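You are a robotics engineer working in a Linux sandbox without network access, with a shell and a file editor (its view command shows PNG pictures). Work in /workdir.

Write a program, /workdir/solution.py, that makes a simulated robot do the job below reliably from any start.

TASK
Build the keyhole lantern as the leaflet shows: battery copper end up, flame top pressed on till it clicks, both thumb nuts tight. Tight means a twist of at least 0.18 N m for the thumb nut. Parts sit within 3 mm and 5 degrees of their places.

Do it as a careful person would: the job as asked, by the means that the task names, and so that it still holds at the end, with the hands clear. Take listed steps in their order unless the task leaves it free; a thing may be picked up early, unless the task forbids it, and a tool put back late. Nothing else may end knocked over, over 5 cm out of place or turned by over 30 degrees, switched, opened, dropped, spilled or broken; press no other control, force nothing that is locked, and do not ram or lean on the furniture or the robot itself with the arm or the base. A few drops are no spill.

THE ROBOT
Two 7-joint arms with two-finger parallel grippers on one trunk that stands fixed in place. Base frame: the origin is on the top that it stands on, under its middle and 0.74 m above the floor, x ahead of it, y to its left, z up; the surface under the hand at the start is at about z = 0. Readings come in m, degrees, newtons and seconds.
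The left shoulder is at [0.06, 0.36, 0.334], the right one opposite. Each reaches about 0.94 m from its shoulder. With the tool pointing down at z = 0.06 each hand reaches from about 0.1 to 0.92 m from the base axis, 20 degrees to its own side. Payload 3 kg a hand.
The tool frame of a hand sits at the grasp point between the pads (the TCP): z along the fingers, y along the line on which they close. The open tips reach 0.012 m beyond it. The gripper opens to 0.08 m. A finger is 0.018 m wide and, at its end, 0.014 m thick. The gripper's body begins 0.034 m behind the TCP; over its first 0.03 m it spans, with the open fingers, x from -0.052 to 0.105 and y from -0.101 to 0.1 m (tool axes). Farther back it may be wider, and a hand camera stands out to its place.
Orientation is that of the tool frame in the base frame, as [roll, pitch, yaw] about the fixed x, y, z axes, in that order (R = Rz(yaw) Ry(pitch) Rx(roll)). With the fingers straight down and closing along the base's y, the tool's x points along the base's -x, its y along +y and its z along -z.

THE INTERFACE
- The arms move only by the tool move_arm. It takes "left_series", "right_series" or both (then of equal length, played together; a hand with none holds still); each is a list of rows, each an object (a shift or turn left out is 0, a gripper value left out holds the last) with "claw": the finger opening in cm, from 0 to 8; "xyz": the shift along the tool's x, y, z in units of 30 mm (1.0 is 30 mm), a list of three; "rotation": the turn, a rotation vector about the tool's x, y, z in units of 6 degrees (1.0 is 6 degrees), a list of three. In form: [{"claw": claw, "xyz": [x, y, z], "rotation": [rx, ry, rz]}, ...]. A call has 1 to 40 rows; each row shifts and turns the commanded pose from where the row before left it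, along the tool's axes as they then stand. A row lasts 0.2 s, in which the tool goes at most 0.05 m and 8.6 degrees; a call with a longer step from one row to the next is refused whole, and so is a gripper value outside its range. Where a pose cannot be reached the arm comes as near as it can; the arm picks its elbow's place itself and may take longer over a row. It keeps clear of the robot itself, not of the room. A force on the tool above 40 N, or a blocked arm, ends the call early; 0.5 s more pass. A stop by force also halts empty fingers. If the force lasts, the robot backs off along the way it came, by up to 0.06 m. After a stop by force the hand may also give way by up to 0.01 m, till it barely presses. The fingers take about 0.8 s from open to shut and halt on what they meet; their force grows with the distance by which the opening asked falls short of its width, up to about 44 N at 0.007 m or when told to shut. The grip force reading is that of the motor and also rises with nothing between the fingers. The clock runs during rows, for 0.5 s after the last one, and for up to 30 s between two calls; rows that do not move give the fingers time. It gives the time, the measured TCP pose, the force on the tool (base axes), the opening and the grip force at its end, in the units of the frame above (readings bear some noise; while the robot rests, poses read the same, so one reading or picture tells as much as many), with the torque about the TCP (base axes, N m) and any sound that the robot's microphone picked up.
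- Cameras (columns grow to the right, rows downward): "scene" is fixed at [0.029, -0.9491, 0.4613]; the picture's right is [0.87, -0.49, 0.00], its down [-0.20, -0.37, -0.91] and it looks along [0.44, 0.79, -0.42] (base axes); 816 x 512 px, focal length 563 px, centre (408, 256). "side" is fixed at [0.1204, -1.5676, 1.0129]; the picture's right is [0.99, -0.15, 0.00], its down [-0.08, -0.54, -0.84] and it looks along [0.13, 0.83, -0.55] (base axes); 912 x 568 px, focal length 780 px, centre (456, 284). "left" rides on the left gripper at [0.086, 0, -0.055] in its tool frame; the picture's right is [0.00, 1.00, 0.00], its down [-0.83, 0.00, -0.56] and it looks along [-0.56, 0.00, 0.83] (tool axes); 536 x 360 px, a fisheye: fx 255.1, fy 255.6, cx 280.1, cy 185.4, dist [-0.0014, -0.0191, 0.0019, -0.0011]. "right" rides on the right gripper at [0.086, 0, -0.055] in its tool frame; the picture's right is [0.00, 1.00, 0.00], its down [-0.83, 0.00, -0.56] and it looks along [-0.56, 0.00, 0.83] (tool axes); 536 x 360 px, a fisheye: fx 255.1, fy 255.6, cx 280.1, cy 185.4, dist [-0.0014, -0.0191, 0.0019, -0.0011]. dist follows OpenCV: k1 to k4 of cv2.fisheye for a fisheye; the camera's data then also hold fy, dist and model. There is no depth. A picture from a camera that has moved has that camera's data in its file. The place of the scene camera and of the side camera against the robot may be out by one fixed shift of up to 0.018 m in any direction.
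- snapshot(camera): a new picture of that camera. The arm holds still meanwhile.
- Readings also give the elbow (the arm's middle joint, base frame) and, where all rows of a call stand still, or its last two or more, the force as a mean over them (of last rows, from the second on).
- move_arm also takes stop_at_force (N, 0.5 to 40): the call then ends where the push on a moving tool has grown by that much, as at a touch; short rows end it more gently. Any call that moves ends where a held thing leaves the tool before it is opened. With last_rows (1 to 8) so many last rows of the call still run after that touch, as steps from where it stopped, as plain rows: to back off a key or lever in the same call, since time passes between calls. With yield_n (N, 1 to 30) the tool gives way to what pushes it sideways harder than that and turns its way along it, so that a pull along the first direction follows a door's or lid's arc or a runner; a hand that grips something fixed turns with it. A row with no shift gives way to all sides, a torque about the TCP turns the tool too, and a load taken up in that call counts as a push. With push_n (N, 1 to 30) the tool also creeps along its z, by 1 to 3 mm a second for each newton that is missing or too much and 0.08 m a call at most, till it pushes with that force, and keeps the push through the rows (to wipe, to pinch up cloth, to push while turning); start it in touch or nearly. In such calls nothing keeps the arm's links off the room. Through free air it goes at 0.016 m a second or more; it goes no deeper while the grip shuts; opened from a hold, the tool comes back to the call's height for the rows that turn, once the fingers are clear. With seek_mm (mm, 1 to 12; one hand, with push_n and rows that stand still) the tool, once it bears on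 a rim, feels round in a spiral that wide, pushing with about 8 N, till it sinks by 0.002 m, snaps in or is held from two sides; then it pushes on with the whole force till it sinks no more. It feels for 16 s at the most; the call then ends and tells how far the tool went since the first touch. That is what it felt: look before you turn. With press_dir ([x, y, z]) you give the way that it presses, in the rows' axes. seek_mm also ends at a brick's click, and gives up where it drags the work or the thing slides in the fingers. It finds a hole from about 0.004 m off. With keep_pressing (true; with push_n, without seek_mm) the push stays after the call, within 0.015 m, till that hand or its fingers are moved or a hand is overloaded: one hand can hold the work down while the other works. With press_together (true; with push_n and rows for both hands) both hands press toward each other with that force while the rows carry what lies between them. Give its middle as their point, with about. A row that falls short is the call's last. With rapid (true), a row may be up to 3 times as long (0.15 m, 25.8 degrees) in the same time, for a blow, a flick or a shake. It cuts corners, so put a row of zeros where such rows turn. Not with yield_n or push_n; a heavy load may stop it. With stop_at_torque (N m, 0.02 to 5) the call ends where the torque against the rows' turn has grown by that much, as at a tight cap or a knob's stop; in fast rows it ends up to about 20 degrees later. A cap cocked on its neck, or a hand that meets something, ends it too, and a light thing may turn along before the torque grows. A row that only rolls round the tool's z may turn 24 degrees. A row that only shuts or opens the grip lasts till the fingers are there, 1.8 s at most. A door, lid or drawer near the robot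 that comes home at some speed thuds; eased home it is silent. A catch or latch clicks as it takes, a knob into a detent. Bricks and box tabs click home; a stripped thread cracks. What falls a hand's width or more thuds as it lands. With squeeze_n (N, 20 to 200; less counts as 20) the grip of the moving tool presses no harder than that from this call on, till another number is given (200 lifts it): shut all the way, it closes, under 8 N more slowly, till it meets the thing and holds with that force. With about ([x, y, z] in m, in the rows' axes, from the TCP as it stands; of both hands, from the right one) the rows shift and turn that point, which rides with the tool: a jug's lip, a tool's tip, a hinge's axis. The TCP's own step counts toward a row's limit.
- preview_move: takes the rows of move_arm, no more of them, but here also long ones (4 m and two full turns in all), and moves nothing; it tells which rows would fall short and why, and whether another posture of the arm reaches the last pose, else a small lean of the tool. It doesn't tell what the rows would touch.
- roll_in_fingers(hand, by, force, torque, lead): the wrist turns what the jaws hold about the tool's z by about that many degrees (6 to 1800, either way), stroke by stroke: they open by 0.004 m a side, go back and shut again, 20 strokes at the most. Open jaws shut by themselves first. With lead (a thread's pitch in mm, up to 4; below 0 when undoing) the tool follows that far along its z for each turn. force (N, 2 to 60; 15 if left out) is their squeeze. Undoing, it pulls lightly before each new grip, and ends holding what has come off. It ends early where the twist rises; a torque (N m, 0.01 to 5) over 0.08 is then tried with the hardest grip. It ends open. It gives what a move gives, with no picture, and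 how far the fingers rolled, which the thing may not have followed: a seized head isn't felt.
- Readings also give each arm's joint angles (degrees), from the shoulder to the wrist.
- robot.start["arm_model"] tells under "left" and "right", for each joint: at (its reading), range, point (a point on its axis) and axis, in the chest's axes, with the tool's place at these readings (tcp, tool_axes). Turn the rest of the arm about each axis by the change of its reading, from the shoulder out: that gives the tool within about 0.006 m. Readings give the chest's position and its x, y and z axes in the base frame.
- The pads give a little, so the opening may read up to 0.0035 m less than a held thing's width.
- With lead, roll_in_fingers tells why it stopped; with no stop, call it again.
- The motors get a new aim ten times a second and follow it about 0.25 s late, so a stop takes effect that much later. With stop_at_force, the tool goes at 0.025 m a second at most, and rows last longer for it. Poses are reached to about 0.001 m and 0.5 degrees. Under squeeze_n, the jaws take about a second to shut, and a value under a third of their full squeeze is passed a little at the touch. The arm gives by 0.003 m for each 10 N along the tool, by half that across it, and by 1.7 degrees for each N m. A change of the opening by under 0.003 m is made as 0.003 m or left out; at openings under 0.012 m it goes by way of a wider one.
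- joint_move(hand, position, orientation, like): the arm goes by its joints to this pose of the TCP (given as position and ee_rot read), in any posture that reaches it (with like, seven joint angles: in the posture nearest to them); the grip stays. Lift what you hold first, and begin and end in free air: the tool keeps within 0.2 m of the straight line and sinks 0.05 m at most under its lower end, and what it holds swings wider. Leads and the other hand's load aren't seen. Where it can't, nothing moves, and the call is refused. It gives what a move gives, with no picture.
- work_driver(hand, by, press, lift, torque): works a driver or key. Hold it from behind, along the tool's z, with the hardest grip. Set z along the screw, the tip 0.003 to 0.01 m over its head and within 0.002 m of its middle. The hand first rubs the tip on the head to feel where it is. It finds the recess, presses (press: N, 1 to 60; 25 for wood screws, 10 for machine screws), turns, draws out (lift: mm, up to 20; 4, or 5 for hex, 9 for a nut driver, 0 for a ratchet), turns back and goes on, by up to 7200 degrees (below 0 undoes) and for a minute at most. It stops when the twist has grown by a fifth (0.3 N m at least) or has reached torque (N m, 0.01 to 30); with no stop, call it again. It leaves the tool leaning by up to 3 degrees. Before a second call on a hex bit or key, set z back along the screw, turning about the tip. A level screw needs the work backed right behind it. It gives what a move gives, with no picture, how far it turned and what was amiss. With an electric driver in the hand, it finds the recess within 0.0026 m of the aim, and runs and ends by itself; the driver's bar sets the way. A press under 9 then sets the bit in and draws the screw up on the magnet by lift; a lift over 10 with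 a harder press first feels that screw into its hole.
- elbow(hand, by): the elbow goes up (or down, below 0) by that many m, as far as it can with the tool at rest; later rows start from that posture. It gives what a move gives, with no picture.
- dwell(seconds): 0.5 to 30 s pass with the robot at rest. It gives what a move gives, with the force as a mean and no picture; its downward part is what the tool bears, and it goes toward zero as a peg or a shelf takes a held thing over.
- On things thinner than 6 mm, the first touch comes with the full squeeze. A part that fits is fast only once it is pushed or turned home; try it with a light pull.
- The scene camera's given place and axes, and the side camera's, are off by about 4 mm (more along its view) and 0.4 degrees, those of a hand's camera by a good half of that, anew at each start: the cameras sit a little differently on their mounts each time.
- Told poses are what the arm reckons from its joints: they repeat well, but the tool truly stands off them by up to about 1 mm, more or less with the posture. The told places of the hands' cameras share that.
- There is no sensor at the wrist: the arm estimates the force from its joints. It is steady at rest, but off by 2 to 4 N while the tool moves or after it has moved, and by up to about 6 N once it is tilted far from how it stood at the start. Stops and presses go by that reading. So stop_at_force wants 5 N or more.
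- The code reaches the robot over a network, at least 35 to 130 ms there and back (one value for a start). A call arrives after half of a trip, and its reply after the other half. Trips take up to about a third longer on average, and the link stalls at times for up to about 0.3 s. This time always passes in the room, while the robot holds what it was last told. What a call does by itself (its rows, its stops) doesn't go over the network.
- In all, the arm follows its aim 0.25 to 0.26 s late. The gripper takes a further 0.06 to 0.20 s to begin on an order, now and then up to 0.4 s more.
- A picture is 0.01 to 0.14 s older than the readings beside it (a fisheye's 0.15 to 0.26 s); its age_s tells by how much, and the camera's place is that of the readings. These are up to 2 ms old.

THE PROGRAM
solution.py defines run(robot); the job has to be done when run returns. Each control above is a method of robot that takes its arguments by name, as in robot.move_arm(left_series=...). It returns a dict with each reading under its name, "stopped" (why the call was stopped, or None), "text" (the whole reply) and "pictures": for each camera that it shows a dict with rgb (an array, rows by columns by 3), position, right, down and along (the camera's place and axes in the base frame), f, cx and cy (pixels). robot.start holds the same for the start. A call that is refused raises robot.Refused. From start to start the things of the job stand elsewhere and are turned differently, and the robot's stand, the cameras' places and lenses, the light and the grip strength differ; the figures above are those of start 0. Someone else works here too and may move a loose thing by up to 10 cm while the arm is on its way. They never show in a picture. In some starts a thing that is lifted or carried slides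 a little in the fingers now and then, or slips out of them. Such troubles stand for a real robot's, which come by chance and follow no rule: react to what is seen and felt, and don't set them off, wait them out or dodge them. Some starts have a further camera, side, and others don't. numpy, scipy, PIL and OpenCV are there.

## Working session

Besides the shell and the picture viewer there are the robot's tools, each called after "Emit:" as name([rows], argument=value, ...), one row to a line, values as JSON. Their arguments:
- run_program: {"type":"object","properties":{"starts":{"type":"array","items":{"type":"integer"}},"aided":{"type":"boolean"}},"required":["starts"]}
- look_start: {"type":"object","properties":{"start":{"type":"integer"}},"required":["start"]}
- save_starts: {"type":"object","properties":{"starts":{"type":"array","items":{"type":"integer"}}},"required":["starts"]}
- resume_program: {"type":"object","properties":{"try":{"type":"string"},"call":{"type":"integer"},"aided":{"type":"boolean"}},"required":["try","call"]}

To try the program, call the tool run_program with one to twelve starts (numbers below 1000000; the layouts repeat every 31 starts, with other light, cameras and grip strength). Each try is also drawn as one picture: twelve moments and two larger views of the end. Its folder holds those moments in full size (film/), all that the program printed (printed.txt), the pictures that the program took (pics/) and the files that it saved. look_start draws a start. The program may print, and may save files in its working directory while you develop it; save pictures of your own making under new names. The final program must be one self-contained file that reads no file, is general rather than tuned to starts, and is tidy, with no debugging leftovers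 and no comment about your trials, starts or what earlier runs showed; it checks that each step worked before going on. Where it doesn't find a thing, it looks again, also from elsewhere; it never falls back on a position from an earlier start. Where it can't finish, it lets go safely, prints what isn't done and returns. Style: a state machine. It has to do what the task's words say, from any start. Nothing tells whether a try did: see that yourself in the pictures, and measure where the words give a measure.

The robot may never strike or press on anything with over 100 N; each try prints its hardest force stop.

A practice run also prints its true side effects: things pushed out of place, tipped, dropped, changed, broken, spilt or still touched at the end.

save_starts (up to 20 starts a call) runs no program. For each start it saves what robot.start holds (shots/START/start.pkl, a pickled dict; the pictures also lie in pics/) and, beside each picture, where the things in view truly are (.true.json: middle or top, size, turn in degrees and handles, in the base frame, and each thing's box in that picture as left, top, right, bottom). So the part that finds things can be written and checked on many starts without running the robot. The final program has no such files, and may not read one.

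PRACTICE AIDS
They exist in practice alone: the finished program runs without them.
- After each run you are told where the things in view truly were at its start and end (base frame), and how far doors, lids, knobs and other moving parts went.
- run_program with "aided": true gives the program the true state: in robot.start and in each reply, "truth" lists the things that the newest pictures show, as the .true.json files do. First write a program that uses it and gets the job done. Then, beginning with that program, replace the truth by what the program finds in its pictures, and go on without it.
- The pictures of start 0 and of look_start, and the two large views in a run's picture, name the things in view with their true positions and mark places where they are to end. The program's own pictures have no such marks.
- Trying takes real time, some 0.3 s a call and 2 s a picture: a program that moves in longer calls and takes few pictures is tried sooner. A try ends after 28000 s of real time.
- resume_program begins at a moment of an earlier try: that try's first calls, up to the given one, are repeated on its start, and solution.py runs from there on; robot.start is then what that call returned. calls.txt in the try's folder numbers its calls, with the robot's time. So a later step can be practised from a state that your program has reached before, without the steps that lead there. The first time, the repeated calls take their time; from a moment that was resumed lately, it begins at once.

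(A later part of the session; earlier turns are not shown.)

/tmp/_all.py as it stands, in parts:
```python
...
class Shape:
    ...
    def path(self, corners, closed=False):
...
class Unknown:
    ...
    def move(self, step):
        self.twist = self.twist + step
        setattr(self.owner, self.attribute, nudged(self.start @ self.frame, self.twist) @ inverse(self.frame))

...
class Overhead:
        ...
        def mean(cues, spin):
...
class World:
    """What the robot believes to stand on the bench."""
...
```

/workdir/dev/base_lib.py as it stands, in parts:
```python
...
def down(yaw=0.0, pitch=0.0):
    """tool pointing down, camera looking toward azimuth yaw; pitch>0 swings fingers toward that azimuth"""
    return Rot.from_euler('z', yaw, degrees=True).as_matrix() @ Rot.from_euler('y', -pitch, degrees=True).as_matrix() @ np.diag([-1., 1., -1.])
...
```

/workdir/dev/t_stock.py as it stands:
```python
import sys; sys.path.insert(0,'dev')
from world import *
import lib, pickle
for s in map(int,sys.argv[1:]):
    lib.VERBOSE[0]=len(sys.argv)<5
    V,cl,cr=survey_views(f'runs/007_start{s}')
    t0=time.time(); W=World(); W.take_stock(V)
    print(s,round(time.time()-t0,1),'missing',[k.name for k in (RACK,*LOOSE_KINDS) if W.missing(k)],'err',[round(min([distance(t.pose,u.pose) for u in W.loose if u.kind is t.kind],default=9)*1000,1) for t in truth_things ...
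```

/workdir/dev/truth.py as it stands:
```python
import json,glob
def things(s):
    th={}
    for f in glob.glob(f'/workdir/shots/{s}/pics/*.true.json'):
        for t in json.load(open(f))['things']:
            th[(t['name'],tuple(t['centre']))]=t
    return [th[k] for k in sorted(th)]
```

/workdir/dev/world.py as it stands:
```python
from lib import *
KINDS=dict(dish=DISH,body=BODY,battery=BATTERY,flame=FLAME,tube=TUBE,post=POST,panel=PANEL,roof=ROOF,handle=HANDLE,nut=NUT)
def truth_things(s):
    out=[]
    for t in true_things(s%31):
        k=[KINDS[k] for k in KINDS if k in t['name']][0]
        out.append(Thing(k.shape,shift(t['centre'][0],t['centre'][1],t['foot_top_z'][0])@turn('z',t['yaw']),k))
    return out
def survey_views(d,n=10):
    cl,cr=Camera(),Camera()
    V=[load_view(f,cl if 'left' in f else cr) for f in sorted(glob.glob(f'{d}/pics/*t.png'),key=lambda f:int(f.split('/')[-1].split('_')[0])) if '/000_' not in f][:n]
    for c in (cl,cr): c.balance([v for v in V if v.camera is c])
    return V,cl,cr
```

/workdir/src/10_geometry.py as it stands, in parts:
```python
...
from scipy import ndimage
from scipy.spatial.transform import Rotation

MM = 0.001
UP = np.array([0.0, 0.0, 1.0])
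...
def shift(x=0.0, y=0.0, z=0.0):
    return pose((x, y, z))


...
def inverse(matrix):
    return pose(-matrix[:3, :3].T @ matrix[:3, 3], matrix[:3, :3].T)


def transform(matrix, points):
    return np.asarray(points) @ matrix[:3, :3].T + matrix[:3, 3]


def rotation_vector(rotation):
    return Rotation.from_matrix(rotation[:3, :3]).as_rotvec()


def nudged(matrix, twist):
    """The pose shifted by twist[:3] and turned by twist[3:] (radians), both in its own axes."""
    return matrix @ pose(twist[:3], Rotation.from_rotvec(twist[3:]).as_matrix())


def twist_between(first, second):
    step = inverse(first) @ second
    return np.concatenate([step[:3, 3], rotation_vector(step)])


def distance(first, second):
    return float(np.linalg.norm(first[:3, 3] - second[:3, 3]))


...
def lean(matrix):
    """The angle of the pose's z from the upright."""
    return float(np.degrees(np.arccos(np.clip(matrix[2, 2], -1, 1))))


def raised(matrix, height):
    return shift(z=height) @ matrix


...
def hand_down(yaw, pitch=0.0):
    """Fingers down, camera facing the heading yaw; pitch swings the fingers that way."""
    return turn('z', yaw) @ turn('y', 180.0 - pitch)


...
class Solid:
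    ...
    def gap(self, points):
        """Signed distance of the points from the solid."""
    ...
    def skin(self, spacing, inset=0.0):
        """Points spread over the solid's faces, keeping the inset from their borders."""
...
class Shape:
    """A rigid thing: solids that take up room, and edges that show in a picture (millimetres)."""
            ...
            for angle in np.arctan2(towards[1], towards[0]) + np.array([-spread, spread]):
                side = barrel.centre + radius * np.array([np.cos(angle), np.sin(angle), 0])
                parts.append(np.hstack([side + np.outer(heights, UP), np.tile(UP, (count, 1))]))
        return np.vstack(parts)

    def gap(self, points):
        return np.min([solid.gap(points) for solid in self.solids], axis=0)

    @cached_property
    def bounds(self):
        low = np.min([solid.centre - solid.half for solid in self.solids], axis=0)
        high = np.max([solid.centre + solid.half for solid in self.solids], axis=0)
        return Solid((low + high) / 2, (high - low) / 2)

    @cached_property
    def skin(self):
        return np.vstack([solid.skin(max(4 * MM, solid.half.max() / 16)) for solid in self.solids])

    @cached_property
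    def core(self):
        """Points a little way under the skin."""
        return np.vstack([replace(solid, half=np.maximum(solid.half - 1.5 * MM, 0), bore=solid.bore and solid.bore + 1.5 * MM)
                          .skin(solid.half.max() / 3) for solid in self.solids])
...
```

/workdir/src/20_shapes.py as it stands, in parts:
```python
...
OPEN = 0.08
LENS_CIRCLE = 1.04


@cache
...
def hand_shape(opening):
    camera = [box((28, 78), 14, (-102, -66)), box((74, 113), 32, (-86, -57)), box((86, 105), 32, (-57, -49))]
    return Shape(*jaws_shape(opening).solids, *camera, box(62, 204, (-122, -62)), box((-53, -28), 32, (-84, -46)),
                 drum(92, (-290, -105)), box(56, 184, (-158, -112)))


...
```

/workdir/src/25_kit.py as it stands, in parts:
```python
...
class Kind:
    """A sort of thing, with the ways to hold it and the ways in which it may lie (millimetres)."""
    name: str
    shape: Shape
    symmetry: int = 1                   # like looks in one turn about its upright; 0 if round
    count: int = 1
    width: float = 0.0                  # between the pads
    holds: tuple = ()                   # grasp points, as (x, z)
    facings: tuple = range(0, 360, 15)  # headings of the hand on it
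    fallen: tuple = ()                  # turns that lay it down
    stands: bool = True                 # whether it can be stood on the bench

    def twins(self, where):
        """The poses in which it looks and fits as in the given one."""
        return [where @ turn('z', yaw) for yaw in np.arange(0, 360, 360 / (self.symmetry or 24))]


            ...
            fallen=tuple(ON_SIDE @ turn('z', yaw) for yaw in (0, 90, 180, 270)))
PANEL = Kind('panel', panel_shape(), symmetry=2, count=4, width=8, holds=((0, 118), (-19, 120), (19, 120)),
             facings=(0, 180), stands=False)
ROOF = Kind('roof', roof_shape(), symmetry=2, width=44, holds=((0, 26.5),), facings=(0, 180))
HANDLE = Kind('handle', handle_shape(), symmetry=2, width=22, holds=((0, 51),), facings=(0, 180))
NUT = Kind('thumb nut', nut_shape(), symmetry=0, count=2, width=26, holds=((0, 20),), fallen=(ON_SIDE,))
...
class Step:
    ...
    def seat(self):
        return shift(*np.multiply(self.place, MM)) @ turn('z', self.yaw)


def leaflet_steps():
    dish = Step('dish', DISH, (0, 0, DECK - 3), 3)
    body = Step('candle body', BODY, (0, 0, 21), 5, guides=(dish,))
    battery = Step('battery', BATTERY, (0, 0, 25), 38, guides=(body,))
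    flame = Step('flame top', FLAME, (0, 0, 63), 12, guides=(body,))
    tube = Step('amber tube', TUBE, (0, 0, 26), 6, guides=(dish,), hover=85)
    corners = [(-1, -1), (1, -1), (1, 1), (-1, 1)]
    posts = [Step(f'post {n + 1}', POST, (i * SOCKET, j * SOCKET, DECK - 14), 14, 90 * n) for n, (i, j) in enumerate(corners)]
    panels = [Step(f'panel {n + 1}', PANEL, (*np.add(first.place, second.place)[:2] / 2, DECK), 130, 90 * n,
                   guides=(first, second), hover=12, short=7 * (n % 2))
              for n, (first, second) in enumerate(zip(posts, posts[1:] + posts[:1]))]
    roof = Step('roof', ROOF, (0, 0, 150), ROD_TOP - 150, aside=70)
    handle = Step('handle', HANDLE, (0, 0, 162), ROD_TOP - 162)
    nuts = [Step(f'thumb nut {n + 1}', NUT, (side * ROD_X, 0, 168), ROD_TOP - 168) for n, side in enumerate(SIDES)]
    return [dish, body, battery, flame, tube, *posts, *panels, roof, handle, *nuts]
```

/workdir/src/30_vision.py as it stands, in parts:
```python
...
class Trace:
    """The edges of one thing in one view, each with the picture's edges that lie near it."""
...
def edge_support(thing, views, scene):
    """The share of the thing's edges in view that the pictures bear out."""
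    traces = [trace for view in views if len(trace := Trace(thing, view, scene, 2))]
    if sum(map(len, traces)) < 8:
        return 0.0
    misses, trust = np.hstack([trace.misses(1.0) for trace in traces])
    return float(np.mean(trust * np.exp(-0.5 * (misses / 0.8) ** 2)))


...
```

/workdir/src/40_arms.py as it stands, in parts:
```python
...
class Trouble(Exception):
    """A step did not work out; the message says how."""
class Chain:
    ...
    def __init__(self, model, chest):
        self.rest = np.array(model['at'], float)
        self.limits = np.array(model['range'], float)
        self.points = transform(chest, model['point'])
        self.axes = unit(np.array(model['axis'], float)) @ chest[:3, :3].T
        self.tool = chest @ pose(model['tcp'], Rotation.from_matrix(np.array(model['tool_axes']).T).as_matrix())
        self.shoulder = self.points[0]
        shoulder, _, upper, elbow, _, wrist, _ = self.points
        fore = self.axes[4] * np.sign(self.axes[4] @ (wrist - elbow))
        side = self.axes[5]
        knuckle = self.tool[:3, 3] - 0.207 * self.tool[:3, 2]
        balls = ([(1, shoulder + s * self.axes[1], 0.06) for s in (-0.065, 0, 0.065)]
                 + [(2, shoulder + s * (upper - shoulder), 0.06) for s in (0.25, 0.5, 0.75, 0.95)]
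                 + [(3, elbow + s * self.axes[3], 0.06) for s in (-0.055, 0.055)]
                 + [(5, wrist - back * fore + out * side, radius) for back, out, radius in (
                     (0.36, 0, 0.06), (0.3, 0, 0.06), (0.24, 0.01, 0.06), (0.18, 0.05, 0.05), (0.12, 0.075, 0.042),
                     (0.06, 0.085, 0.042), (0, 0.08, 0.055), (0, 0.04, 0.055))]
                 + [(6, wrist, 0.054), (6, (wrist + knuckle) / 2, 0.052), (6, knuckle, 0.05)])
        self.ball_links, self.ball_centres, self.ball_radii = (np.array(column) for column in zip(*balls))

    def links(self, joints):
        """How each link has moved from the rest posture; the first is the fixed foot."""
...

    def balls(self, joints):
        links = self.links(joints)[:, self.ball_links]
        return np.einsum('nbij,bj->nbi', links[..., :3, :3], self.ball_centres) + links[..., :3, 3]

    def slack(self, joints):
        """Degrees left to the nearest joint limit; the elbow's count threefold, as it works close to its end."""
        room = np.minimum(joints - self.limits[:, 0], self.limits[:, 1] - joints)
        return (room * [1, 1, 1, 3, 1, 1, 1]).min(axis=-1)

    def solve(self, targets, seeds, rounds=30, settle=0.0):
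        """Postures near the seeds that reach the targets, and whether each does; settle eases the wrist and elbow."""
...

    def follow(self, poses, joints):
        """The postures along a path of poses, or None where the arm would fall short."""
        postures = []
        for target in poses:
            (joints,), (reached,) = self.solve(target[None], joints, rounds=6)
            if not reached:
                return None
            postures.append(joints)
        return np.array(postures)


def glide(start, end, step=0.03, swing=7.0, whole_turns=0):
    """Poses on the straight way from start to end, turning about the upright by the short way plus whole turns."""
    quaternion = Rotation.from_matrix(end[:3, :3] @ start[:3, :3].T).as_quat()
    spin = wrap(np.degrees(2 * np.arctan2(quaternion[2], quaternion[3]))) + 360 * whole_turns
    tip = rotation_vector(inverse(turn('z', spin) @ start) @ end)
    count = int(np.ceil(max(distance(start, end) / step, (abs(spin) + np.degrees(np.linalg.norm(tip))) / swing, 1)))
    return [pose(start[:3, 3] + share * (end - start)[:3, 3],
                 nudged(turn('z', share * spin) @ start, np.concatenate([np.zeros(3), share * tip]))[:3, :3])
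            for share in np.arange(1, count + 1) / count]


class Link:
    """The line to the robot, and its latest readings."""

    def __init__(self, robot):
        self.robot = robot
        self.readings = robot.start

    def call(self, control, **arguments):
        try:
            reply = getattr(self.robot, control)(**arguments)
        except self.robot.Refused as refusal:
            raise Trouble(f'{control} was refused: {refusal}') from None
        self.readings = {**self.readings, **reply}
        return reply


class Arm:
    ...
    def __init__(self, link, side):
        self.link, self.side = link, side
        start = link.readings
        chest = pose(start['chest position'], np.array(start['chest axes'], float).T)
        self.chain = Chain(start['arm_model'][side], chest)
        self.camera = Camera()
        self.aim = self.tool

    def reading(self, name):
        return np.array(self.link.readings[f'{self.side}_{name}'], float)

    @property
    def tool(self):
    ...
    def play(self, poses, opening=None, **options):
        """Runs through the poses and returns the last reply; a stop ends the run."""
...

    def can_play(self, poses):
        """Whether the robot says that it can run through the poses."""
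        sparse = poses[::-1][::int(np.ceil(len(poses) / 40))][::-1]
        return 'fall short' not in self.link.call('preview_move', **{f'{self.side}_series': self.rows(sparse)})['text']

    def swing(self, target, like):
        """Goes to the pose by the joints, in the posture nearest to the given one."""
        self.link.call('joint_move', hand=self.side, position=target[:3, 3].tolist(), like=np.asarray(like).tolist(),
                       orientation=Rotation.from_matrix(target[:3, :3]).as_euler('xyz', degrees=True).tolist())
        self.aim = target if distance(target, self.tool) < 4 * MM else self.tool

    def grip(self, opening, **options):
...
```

View /workdir/view/a.png

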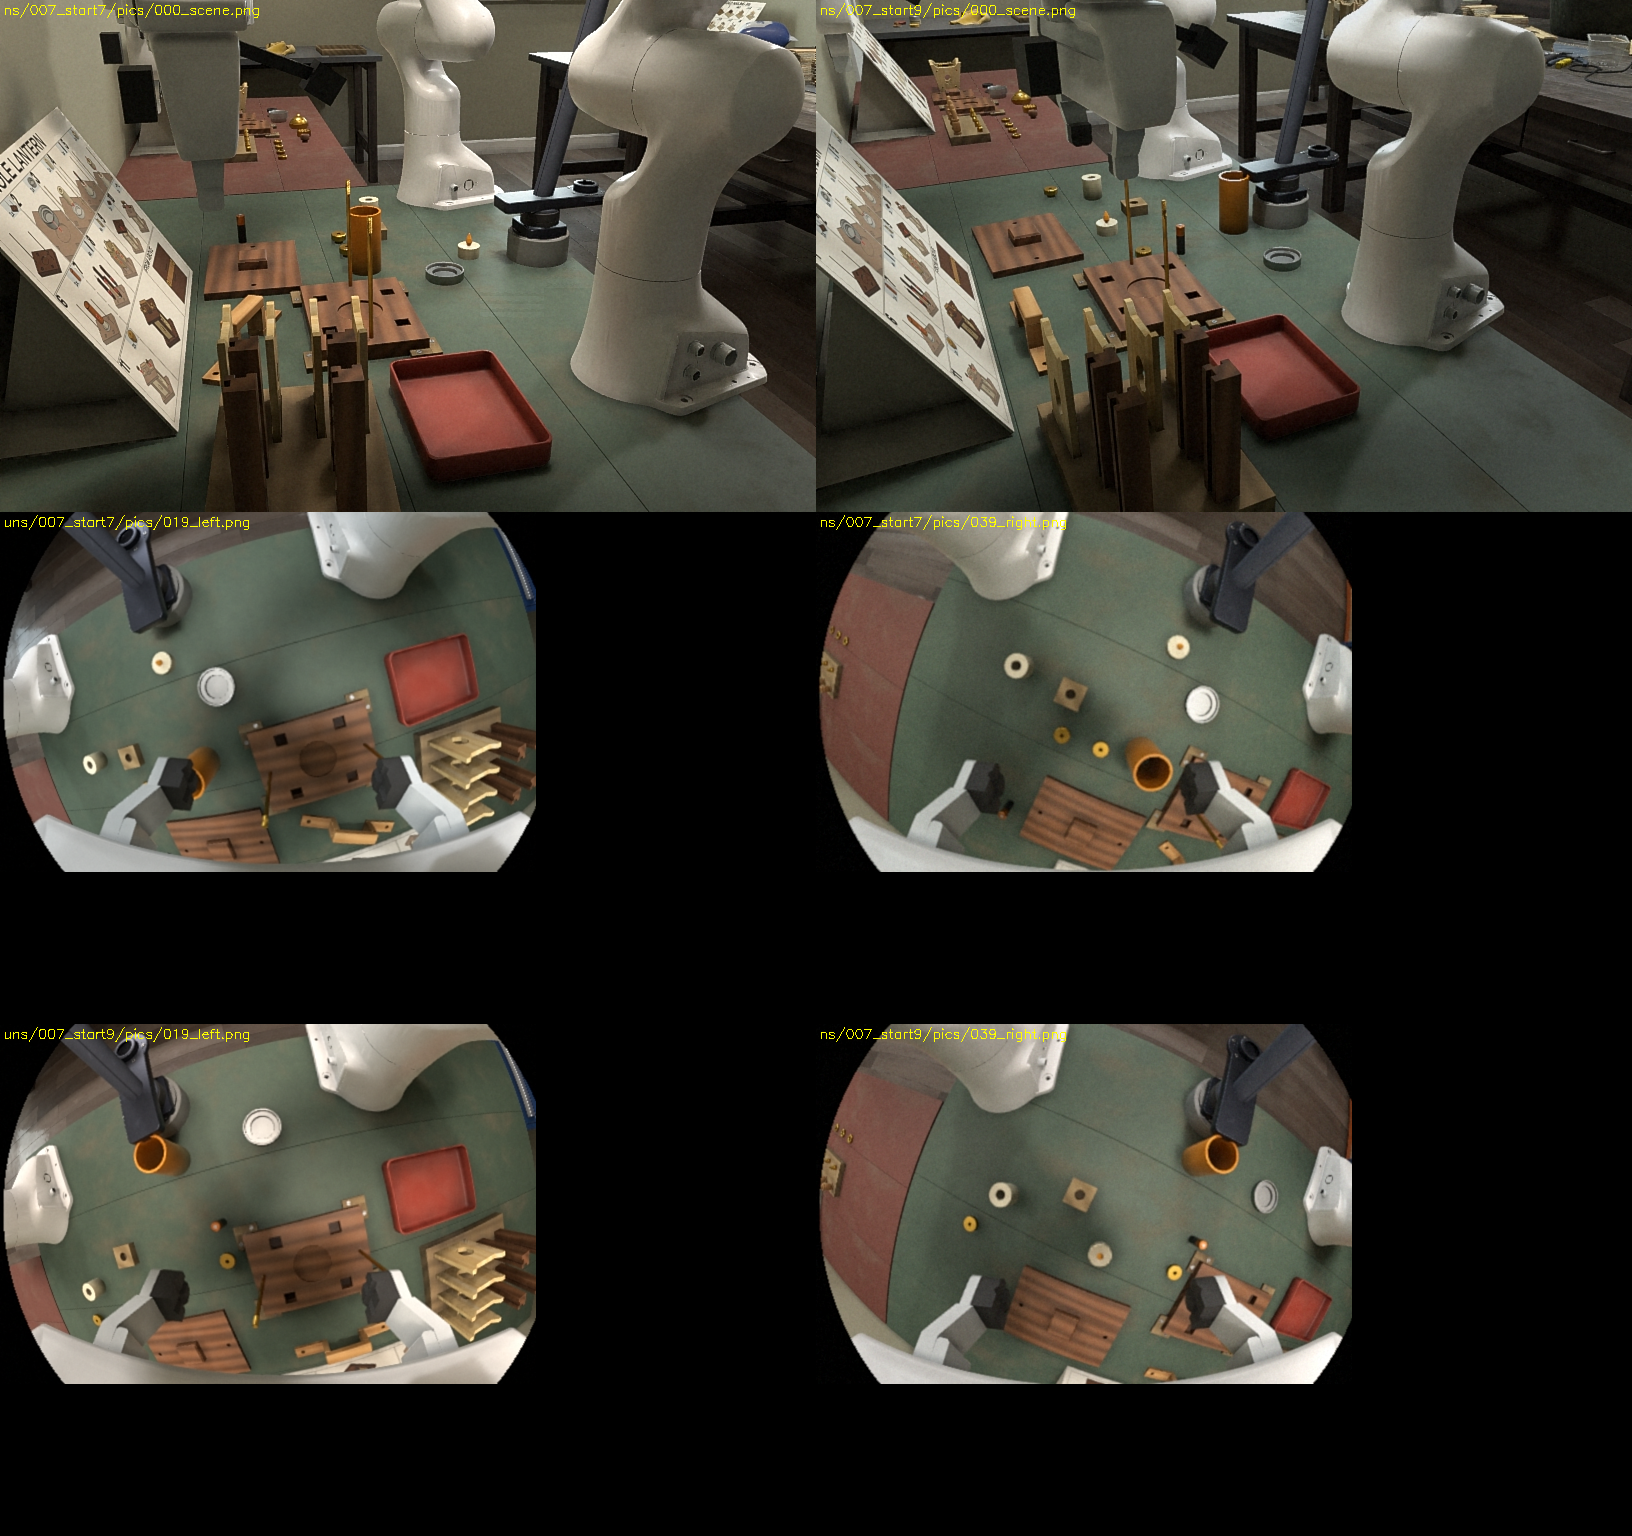

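```bash
cd /workdir && python3 - <<'E'
p='src/30_vision.py'; s=open(p).read()
s=s.replace('''    """The share of the thing's edges in view that the pictures bear out."""
    traces = [trace for view in views if len(trace := Trace(thing, view, scene, 2))]
    if sum(map(len, traces)) < 8:
        return 0.0
    misses, trust = np.hstack([trace.misses(1.0) for trace in traces])
    return float(np.mean(trust * np.exp(-0.5 * (misses / 0.8) ** 2)))
''','''    """The share of the thing's edges in view that the pictures bear out; less where little of it is in view."""
    traces = [trace for view in views if len(trace := Trace(thing, view, scene, 2))]
    if not traces:
        return 0.0
    misses, trust = np.hstack([trace.misses(1.0) for trace in traces])
    enough = min(0.15 * len(views), 0.8) * len(thing.shape.edges)
    return float(np.sum(trust * np.exp(-0.5 * (misses / 0.8) ** 2)) / max(len(trust), enough))
''')
open(p,'w').write(s)
E
(OMP_NUM_THREADS=1 python3 dev/t_stock.py 0 2 4 6 8 10 > /tmp/o1 2>&1 & OMP_NUM_THREADS=1 python3 dev/t_stock.py 1 3 5 7 9 > /tmp/o2 2>&1; wait); cat /tmp/o1 /tmp/o2
```

```text
0 29.5 missing [] err [1.0, 0.8, 0.4, 1.2, 0.7, 1.6, 0.6, 1.6, 0.7, 0.8, 0.6, 1.1, 1.4, 0.9, 1.2, 0.4] min merit (0.52, 'post')
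2 27.7 missing [] err [0.6, 0.3, 0.9, 0.8, 1.0, 0.5, 0.8, 0.7, 0.6, 0.7, 1.0, 1.1, 0.6, 0.6, 1.1, 0.5] min merit (0.58, 'dish')
4 32.0 missing [] err [1.1, 1.3, 1.4, 0.8, 1.8, 1.0, 0.5, 1.0, 1.3, 1.0, 0.7, 0.7, 0.7, 0.6, 1.3, 1.6] min merit (0.5, 'dish')
6 32.1 missing [] err [1.1, 1.3, 0.4, 1.0, 0.5, 0.6, 1.2, 0.8, 0.7, 1.1, 0.9, 0.7, 0.6, 0.6, 0.9, 0.9] min merit (0.58, 'dish')
8 33.3 missing [] err [0.9, 1.4, 1.1, 0.6, 0.7, 0.6, 0.7, 0.8, 0.5, 0.8, 0.5, 0.6, 0.7, 0.8, 1.4, 1.1] min merit (0.55, 'dish')
10 31.1 missing [] err [0.5, 0.2, 0.6, 1.1, 0.7, 0.7, 0.6, 0.7, 0.2, 0.8, 0.7, 0.6, 0.7, 1.2, 0.9, 0.4] min merit (0.54, 'post')
1 28.9 missing [] err [0.6, 1.0, 1.0, 1.1, 0.6, 0.4, 0.3, 0.6, 0.3, 0.5, 1.0, 0.9, 1.0, 1.0, 0.9, 0.4] min merit (0.59, 'post')
3 29.7 missing [] err [0.6, 0.2, 0.8, 0.8, 0.5, 0.9, 0.6, 0.5, 0.2, 0.9, 0.9, 0.7, 0.2, 0.5, 1.2, 0.4] min merit (0.57, 'post')
5 32.9 missing [] err [1.0, 1.0, 0.8, 2.9, 1.0, 1.0, 1.3, 1.6, 1.1, 1.6, 1.4, 1.1, 1.5, 1.6, 1.2, 0.8] min merit (0.47, 'dish')
7 29.0 missing [] err [0.5, 0.6, 0.6, 0.5, 1.0, 1.0, 1.1, 0.8, 1.0, 1.0, 0.9, 0.9, 1.1, 1.5, 1.2, 0.8] min merit (0.57, 'dish')
9 30.7 missing [] err [0.7, 1.0, 0.9, 0.6, 0.8, 0.5, 0.6, 0.6, 0.8, 0.6, 0.7, 0.8, 0.5, 0.4, 1.4, 0.7] min merit (0.59, 'dish')
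```

```bash
cd /workdir
python3 - <<'E'
import pickle,numpy as np,sys
sys.path.insert(0,'dev')
from truth import things
np.set_printoptions(suppress=True,precision=3,linewidth=200)
L=[];R=[];P={}
for s in range(31):
    d=pickle.load(open(f'shots/{s}/start.pkl','rb'))
    L.append(list(d['left_position'])+list(d['left_ee_rot']));R.append(list(d['right_position'])+list(d['right_ee_rot']))
    for t in things(s): P.setdefault(t['name'],[]).append(t['centre'])
for A in (L,R): print(np.min(A,0),np.max(A,0))
for k,v in P.items(): print(k,np.min(v,0),np.max(v,0))
print([k for k in d]); print(d['arm_model']['left']['range'])
E
cat runs/007_start0/calls.txt | head -12; tail -30 runs/007_start0/printed.txt | cut -c1-200
```

```text
[   0.324    0.111    0.247 -180.      -0.1   -180.   ] [  0.633   0.501   0.357 180.      0.2   180.   ]
[   0.483   -0.36     0.24  -180.      -0.2   -180.   ] [  0.695   0.061   0.341 180.      0.1   180.   ]
amber tube [ 0.095 -0.497  0.049] [0.576 0.147 0.049]
battery [ 0.073 -0.463  0.007] [0.53  0.1   0.025]
candle body [ 0.02  -0.521  0.021] [0.479 0.223 0.021]
candle dish [ 0.013 -0.428  0.008] [0.465 0.15  0.008]
flame top [ 0.101 -0.482  0.02 ] [0.501 0.042 0.02 ]
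grooved post [0.275 0.193 0.084] [0.577 0.573 0.084]
lantern handle [ 0.252 -0.148  0.027] [0.498 0.238 0.027]
lantern panel [0.284 0.111 0.072] [0.555 0.435 0.072]
lantern roof [ 0.377 -0.413  0.015] [ 0.579 -0.058  0.015]
thumb nut [ 0.074 -0.361  0.009] [0.494 0.179 0.009]
['stopped', 'text', 'time_s', 'left_position', 'left_ee_rot', 'left_ft_force', 'left_ft_torque', 'left_width', 'left_finger_force', 'left_joint angles', 'left_elbow', 'right_position', 'right_ee_rot', 'right_ft_force', 'right_ft_torque', 'right_width', 'right_finger_force', 'right_joint angles', 'right_elbow', 'chest position', 'chest axes', 'pictures', 'arm_model']
[[-164.0, 164.0], [-99.0, 99.0], [-164.0, 164.0], [6.0, 174.0], [-164.0, 164.0], [-33.0, 179.0], [-209.0, 119.0]]
1 1.6 s move_arm
2 3.2 s move_arm
3 4.6 s joint_move
4 7.4 s joint_move
5 8.4 s joint_move
6 9.5 s dwell
7 9.6 s snapshot
8 12.1 s joint_move
9 13.2 s dwell
10 13.3 s snapshot
11 16.3 s joint_move
12 17.4 s dwell
left_ee_rot: [179.4, 0.2, -177.9]
left_ft_force: [-0.6, -2.0, 0.1]
left_ft_torque: [0.16, -0.03, 0.17]
left_width: 0.0799
left_finger_force: 0.1
left_joint angles: [6.3, -4.8, 4.2, 109.8, -0.3, 74.9, 12.7]
left_elbow: [0.115, 0.348, 0.656]
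right_position: [0.1996, -0.6802, 0.4499]
right_ee_rot: [-179.8, 0.2, 160.1]
right_ft_force: [-0.1, 0.6, -1.4]
right_ft_torque: [0.09, 0.13, -0.15]
right_width: 0.0799
right_finger_force: 0.0
right_joint angles: [-68.5, -38.4, 1.6, 137.1, 1.0, 81.0, -47.5]
right_elbow: [0.0139, -0.2369, 0.633]
chest position: [0.0001, 0.0, 0.3342]
chest axes: [[1.0, -0.0001, 0.0], [0.0001, 1.0, 0.0], [0.0, 0.0, 1.0]]
stops so far: 1, the hardest at 48 N
left True [-24.  -9.   0. 130.  -2.  89.  -3.] got [ 28.   3.   3. -17.   0. -13.  14.] err [ -22.4 -265.6 -135.6   -6.6  -28.    15.3] 1.0 stopped (left hand): the force on the tool passed its limit 
left True [-55. -34.  -2. 152.   5.  87.  12.] got [ 0. -0. -0.  0.  0.  0.  0.] err [ 0.4  0.1  0.7  0.3  0.2 -0. ] 2.6 None
left True [ 22. -11.   2. 129. -12.  89. -23.] got [-1. -0.  1. -0.  0. -0. -0.] err [-0.8  0.  -0.1 -0.1 -0.1 -0. ] 3.1 None
left True [ 48. -25.  -3. 146.  11.  87.  22.] got [-1. -0.  1.  0.  0. -0. -0.] err [ 0.3 -0.6 -0.3 -0.1 -0.4 -0. ] 1.9 None
left True [ 56.   2.  -1. 116. -24.  81. -47.] got [-3.  0.  3. -0. -0.  0. -0.] err [-0.1  0.3 -0.6 -0.   0.   0.3] 2.5 None
left True [-66. -38.   0. 137.  -0.  81. -46.] got [ 3.  0. -2. -0. -1.  0.  1.] err [ 0.3 -0.1 -0.5  0.2  0.1 -0.2] 4.3 None
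right True [-24.  -9.   0. 130.  -2.  89.  -3.] got [ 0. -0. -0.  0. -0. -0. -0.] err [-0.3  0.1  0.5  0.  -0.1 -0.3] 2.2 None
right True [-55. -34.  -2. 152.   5.  87.  12.] got [ 0. -0. -0.  0. -0. -0.  0.] err [ 0.2  0.  -0.1  0.1 -0.1  0.2] 1.9 None
right True [ 22. -11.   2. 129. -12.  89. -23.] got [-1. -0.  1. -0.  0.  0. -0.] err [-0.5  0.6  0.2  0.2  0.1 -0. ] 3.1 None
right True [ 48. -25.  -3. 146.  11.  87.  22.] got [-1. -0.  1.  0.  0.  0. -0.] err [ 0.3  0.5 -0.  -0.1 -0.1 -0. ] 1.9 None
right True [ 56.   2.  -1. 116. -24.  81. -47.] got [-3. -0.  3.  0. -0. -0.  0.] err [-0.  -0.2  0.4  0.   0.   0.1] 2.5 None
right True [-66. -38.  -0. 137.   0.  81. -46.] got [-2.  0.  1. -0.  1.  0. -1.] err [ 0.4  0.1  0.3 -0.2 -0.1 -0.2] 4.4 None
```

```bash
cd /workdir && python3 - <<'E'
p='src/10_geometry.py'; s=open(p).read()
s=s.replace("from scipy.spatial.transform import Rotation","from scipy.spatial import cKDTree\nfrom scipy.spatial.transform import Rotation")
s=s.replace('''    @cached_property
    def core(self):''','''    @cached_property
    def hull(self):
        """Fewer points on the skin, enough to keep clear of large things."""
        return np.vstack([solid.skin(40 * MM) for solid in self.solids])

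    @cached_property
    def core(self):''')
open(p,'w').write(s)

p='src/25_kit.py'; s=open(p).read()
s=s.replace("    facings: tuple = range(0, 360, 15)  # headings of the hand on it\n","    facings: tuple = (0,)               # headings of the hand on it, apart from its symmetry\n")
s=s.replace(""", holds=((0, 118), (-19, 120), (19, 120)),
             facings=(0, 180), stands=False)""",""", holds=((0, 120), (-19, 120), (19, 120)), stands=False)""")
s=s.replace("holds=((0, 26.5),), facings=(0, 180))","holds=((0, 26.5),), facings=(90,))")
s=s.replace("holds=((0, 51),), facings=(0, 180))","holds=((0, 51),))")
s=s.replace("aside=70","aside=75")
open(p,'w').write(s)

p='src/40_arms.py'; s=open(p).read()
s=s.replace('''                 + [(6, wrist, 0.054), (6, (wrist + knuckle) / 2, 0.052), (6, knuckle, 0.05)])
''','''                 + [(6, wrist, 0.054), (6, (wrist + knuckle) / 2, 0.052), (6, knuckle, 0.05)]
                 + [(7, transform(self.tool, place), 0.055) for place in (
                     (0, 0, -0.01), (0, -0.065, -0.09), (0, 0.065, -0.09), (0.07, 0, -0.075))])
''')
s=s.replace('''    def balls(self, joints):
''','''    def tools(self, joints):
        return self.links(joints)[:, 7] @ self.tool

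    def balls(self, joints):
''')
a=s.index('    def follow(self, poses, joints):'); b=s.index('def glide(')
s=s[:a].rstrip()+'\n\n\n'+s[b:]
a=s.index('def glide('); b=s.index('class Link:')
s=s[:a]+'''def glide(start, end, step=0.03, swing=7.0):
    """Poses on the straight way from start to end, no farther apart than the step and the swing."""
    spin = rotation_vector(inverse(start) @ end)
    count = int(np.ceil(max(distance(start, end) / step, np.degrees(np.linalg.norm(spin)) / swing, 1)))
    return [shift(*share * (end - start)[:3, 3]) @ nudged(start, np.concatenate([np.zeros(3), share * spin]))
            for share in np.arange(1, count + 1) / count]


'''+s[b:]
s=s.replace('''        self.aim = self.tool

    def reading''','''        self.aim = self.tool
        self.outward = np.sign(self.chain.shoulder[1])
        self.berth = shift(0.2, 0.68 * self.outward, 0.45) @ hand_down(20 * self.outward)
        self.berth_posture = self.chain.postures(self.berth[None])[0][0]

    def reading''')
s=s.replace('''    def can_play(self, poses):''','''    def move(self, *targets, **options):
        """Goes straight from pose to pose, and must not be stopped."""
        poses = [between for pair in zip([self.aim, *targets], targets) for between in glide(*pair)]
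        if stopped := self.play(poses, **options)['stopped']:
            raise Trouble(stopped)

    def settle(self, target):
        """Goes to a pose close by and trims the aim till the readings agree with it."""
        for gain in (1.0, 0.8, 0.8, 0.6):
            miss = twist_between(self.tool, target)
            if np.linalg.norm(miss[:3]) < 0.25 * MM and np.degrees(np.linalg.norm(miss[3:])) < 0.12:
                break
            self.move(nudged(self.aim, gain * miss))

    def lower(self, height, force, pace=0.005):
        """Feels its way straight down by the height, and tells whether it met something."""
        poses = glide(self.aim, raised(self.aim, -height), pace)
        return bool(self.play(poses, stop_at_force=force)['stopped'])

    def can_play(self, poses):''')
s=s.replace('''        self.link.call('joint_move', hand=self.side, position=target[:3, 3].tolist(), like=np.asarray(like).tolist(),
                       orientation=Rotation.from_matrix(target[:3, :3]).as_euler('xyz', degrees=True).tolist())
        self.aim = target if distance(target, self.tool) < 4 * MM else self.tool
''','''        reply = self.link.call('joint_move', hand=self.side, position=target[:3, 3].tolist(), like=like.tolist(),
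                               orientation=Rotation.from_matrix(target[:3, :3]).as_euler('xyz', degrees=True).tolist())
        self.aim = target if distance(target, self.tool) < 4 * MM else self.tool
        if reply['stopped']:
            raise Trouble(reply['stopped'])
''')
open(p,'w').write(s)
E
cat > src/60_planning.py <<'E'


# ---------------------------------------------------------------- ways for the arms

CRUISE = 0.24       # how high the lowest point of hand and load travels
STEEPEST = 61.0     # how far the fingers may lean from the upright
NO_POINTS = np.zeros((0, 3))


def crowding(gap, comfort):
    """A cost that is 1 at the comfortable gap and grows fast below it."""
    return (comfort / np.maximum(gap, 1e-5)) ** 2


@dataclass
class Visit:
    """A way down to a tool pose: from a gate high up, along the fingers to a knee, and from there straight down."""
    gate: np.ndarray
    knee: np.ndarray
    tool: np.ndarray
    posture: np.ndarray = None
    cost: float = np.inf

    @classmethod
    def to(cls, tool, load, straight):
        knee = raised(tool, straight)
        rise = max(CRUISE - transform(knee, np.vstack([load, [0, 0, 0.012]]))[:, 2].min(), 0.0)
        return cls(shift(*-tool[:2, 2] * min(rise, 0.15), rise) @ knee, knee, tool)


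class Room:
    """What one arm has to keep clear of, with the other in a given posture."""

    def __init__(self, world, arm, other, other_posture):
        self.arm, self.chain = arm, arm.chain
        self.fixtures = [world.stand, *world.walls]
        self.cloud = np.vstack([-UP, *(thing.points() for thing in world.things[1:])])
        self.tree = cKDTree(self.cloud)
        self.other_balls = other.chain.balls(other_posture)[0], other.chain.ball_radii

    def wide_gaps(self, joints, tools, points):
        """For each posture, the room that the arm and the tool's points have from the fixtures and the robot."""
        links, balls, radii = self.chain.ball_links, self.chain.balls(joints), self.chain.ball_radii
        moving, trunk = (links >= 3) & (links < 7), links <= 2
        centres = np.concatenate([balls[:, moving], points @ tools[:, :3, :3].transpose(0, 2, 1) + tools[:, None, :3, 3]], axis=1)
        sizes = np.concatenate([radii[moving], np.zeros(len(points))])
        outer = np.concatenate([links[moving] == 6, np.ones(len(points), bool)])
        gaps = np.min([fixture.gap(centres.reshape(-1, 3)) for fixture in self.fixtures], axis=0).reshape(len(tools), -1)
        others, other_radii = self.other_balls
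        gaps = np.minimum(gaps, (np.linalg.norm(centres[:, :, None] - others, axis=-1) - other_radii).min(axis=-1))
        own = np.linalg.norm(centres[:, outer, None] - balls[:, None, trunk], axis=-1) - radii[trunk]
        gaps[:, outer] = np.minimum(gaps[:, outer], own.min(axis=-1))
        arm = np.minimum(self.tree.query(balls[:, moving], distance_upper_bound=0.2)[0], balls[:, moving, 2]) - radii[moving]
        return np.minimum((gaps - sizes).min(axis=1), arm.min(axis=1))

    def hand_cost(self, tool, opening):
        """How crowded the fingers and the rest of the hand are by the things on the bench."""
        hand = hand_shape(opening)
        points = transform(inverse(tool), self.cloud[self.tree.query_ball_point(transform(tool, [0, 0, -0.06]), 0.16)])
        points = points[np.all(np.abs(points - hand.bounds.centre) < hand.bounds.half + 0.02, axis=1)]
        gaps = np.array([solid.gap(points).min(initial=0.05) for solid in hand.solids])
        height = transform(tool, Shape(*hand.solids[FINGER_SOLIDS:]).hull)[:, 2].min()
        return crowding(gaps[:FINGER_SOLIDS].min(), 3 * MM) + crowding(min(gaps[FINGER_SOLIDS:].min(), height), 5 * MM)

    def best_visit(self, visits, opening, load, limit=np.inf):
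        """The least crowded of the visits, with its posture and cost filled in."""
        hull = hand_shape(opening).hull
        joints, reached = self.chain.postures(np.array([visit.gate for visit in visits]))
        gates, costs = joints, np.zeros(len(visits))
        for stage in ('gate', 'knee', 'tool'):
            tools = np.array([getattr(visit, stage) for visit in visits])
            joints, there = self.chain.solve(tools, joints, rounds=12)
            reached &= there
            costs = np.maximum(costs, crowding(self.wide_gaps(joints, tools, hull), 20 * MM) + crowding(self.chain.slack(joints), 10.0))
        best = replace(visits[0], cost=np.inf)
        for index in np.argsort(costs):
            if reached[index] and costs[index] < min(best.cost, limit):
                visit = visits[index]
                cost = costs[index] + max(self.hand_cost(tool, opening) for tool in (visit.tool, raised(visit.tool, 0.03), visit.knee))
                if distance(visit.gate, visit.knee) > visit.gate[2, 3] - visit.knee[2, 3] + MM:
                    swept = np.vstack([transform(tool, np.vstack([load, hull])) for tool in glide(visit.knee, visit.gate, 0.02)])
                    cost += crowding(self.tree.query(swept, distance_upper_bound=0.1)[0].min(), 10 * MM)
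                if cost < best.cost:
                    best = replace(visit, posture=gates[index], cost=cost)
        return best

    def route_cost(self, postures, points):
        joints = np.vstack([np.linspace(before, after, 2 + int(np.abs(after - before).max() / 4))
                            for before, after in zip(postures, postures[1:])])
        tools = self.chain.tools(joints)
        swept = np.vstack([transform(tool, points) for tool in tools])
        low = min(self.tree.query(swept, distance_upper_bound=0.1)[0].min(), swept[:, 2].min() - 0.1)
        effort = np.abs(np.diff(postures, axis=0)).max(axis=1).sum() / 200 + 0.3 * len(postures)
        return effort + crowding(low, 30 * MM) + crowding(self.wide_gaps(joints, tools, points).min(), 30 * MM)

    def legs(self, start, end):
        """The joints' way from start to end, cut up till the tool keeps near a straight line on each leg."""
        places = self.chain.tools(np.linspace(start, end, 9))[:, :3, 3]
        bulge = np.linalg.norm(places - np.linspace(places[0], places[-1], 9), axis=1).max()
        if bulge < 0.09 and places[:, 2].min() > min(places[0, 2], places[-1, 2]) - 0.025:
            return [end]
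        return self.legs(start, (start + end) / 2) + self.legs((start + end) / 2, end)

    def route(self, start, end, points):
        """The postures by which the arm gets from start to end through free air."""
        ends = np.array([start, end])
        lifted, _ = self.chain.solve(raised(self.chain.tools(ends), 0.12), ends)
        hubs = [shift(x, y * self.arm.outward, 0.48) @ hand_down(0) for x, y in ((0.34, 0.1), (0.33, 0.4))]
        hubs, _ = self.chain.postures(np.array(hubs))
        hubs[:, 6] = ends[:, 6].mean()
        options = [[start, *via, end] for via in ([], lifted[:1], lifted[1:], lifted, hubs[:1], hubs[1:])]
        options += [[start, lifted[0], hub, lifted[1], end] for hub in hubs]
        costs = []
        for option in options:
            costs.append(self.route_cost(np.array(option), points))
            if costs[-1] < 3:
                break
        dbg('   route', np.round(costs, 1))
        if min(costs) > 100:
            raise Trouble('no free way for the arm')
        postures = options[np.argmin(costs)]
        return [leg for pair in zip(postures, postures[1:]) for leg in self.legs(*pair)]


# ---------------------------------------------------------------- how to take a part to its place

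@dataclass
class Plan:
    arm: Arm
    part: Thing
    grip: np.ndarray    # the part's pose in the tool's frame
    pick: Visit
    goal: Step          # its step, or a stop on the bench on the way there
    cost: float


def open_for(kind, margin):
    return min(OPEN, (kind.width + 2 * margin) * MM)


def grasps(part):
    """For each way to hold the part, upright ones first: its pitch, and the tool poses with the grips that they give."""
    kind = part.kind
    for pitch in sorted(range(-135, 136, 15), key=abs):
        for (rank, (x, z)), facing in itertools.product(enumerate(kind.holds), kind.facings):
            options = []
            for twin in kind.twins(part.pose):
                tool = twin @ shift(x * MM, 0, z * MM) @ hand_down(facing, pitch)
                if abs(tool[2, 1]) < 0.12 and lean(tool) > 180 - STEEPEST:
                    tips = transform(tool, [(-9 * MM, 0, 12 * MM), (9 * MM, 0, 12 * MM)])[:, 2].min()
                    tool = raised(tool, max(tool[2, 3] - 12 * MM, 1.5 * MM) - tips)
                    options.append((tool, inverse(tool) @ twin))
            if options:
                yield (pitch / 20) ** 2 + 0.2 * rank, options


def placing(room, kind, grip, seat, goal, limit=np.inf):
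    """The best visit for bringing a part in the given grip to its seat."""
    load = transform(grip, kind.shape.hull)
    tools = [raised(twin, goal.short * MM) @ inverse(grip) for twin in kind.twins(seat)]
    visits = [Visit.to(tool, load, (goal.depth + goal.hover - goal.short) * MM + 0.02) for tool in tools if lean(tool) > 180 - STEEPEST]
    if goal.turned:
        visits = [visit for visit in visits if lean(visit.tool) > 172 and abs(visit.tool[:3, 1] @ goal.across) > 0.99]
    return room.best_visit(visits, open_for(kind, 4), load, limit) if visits else Visit(None, None, None)


def plans(rooms, part, seat, goal, limit):
    """The plans for taking the part to the seat that cost less than the limit, each better than the one before."""
    for awkward, options in grasps(part):
        for room in rooms:
            if awkward > limit:
                break
            grip = options[0][1]
            load = transform(grip, part.kind.shape.hull)
            straight = max(0.06, options[0][0][2, 3] + 0.03)
            pick = room.best_visit([Visit.to(tool, load, straight) for tool, _ in options], open_for(part.kind, 6), load, limit - awkward)
            if awkward + pick.cost < limit:
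                grip = next(grip for tool, grip in options if tool is pick.tool)
                cost = awkward + pick.cost + placing(room, part.kind, grip, seat, goal, limit - awkward - pick.cost).cost
                if cost < limit:
                    limit = cost
                    yield Plan(room.arm, part, grip, pick, goal, cost)
E
python3 - <<'E'
p='/workdir/src/20_shapes.py'; s=open(p).read()
s=s.replace("LENS_CIRCLE = 1.04\n","LENS_CIRCLE = 1.04\nFINGER_SOLIDS = 6\n")
open(p,'w').write(s)
E
```

```text
(no output)
```

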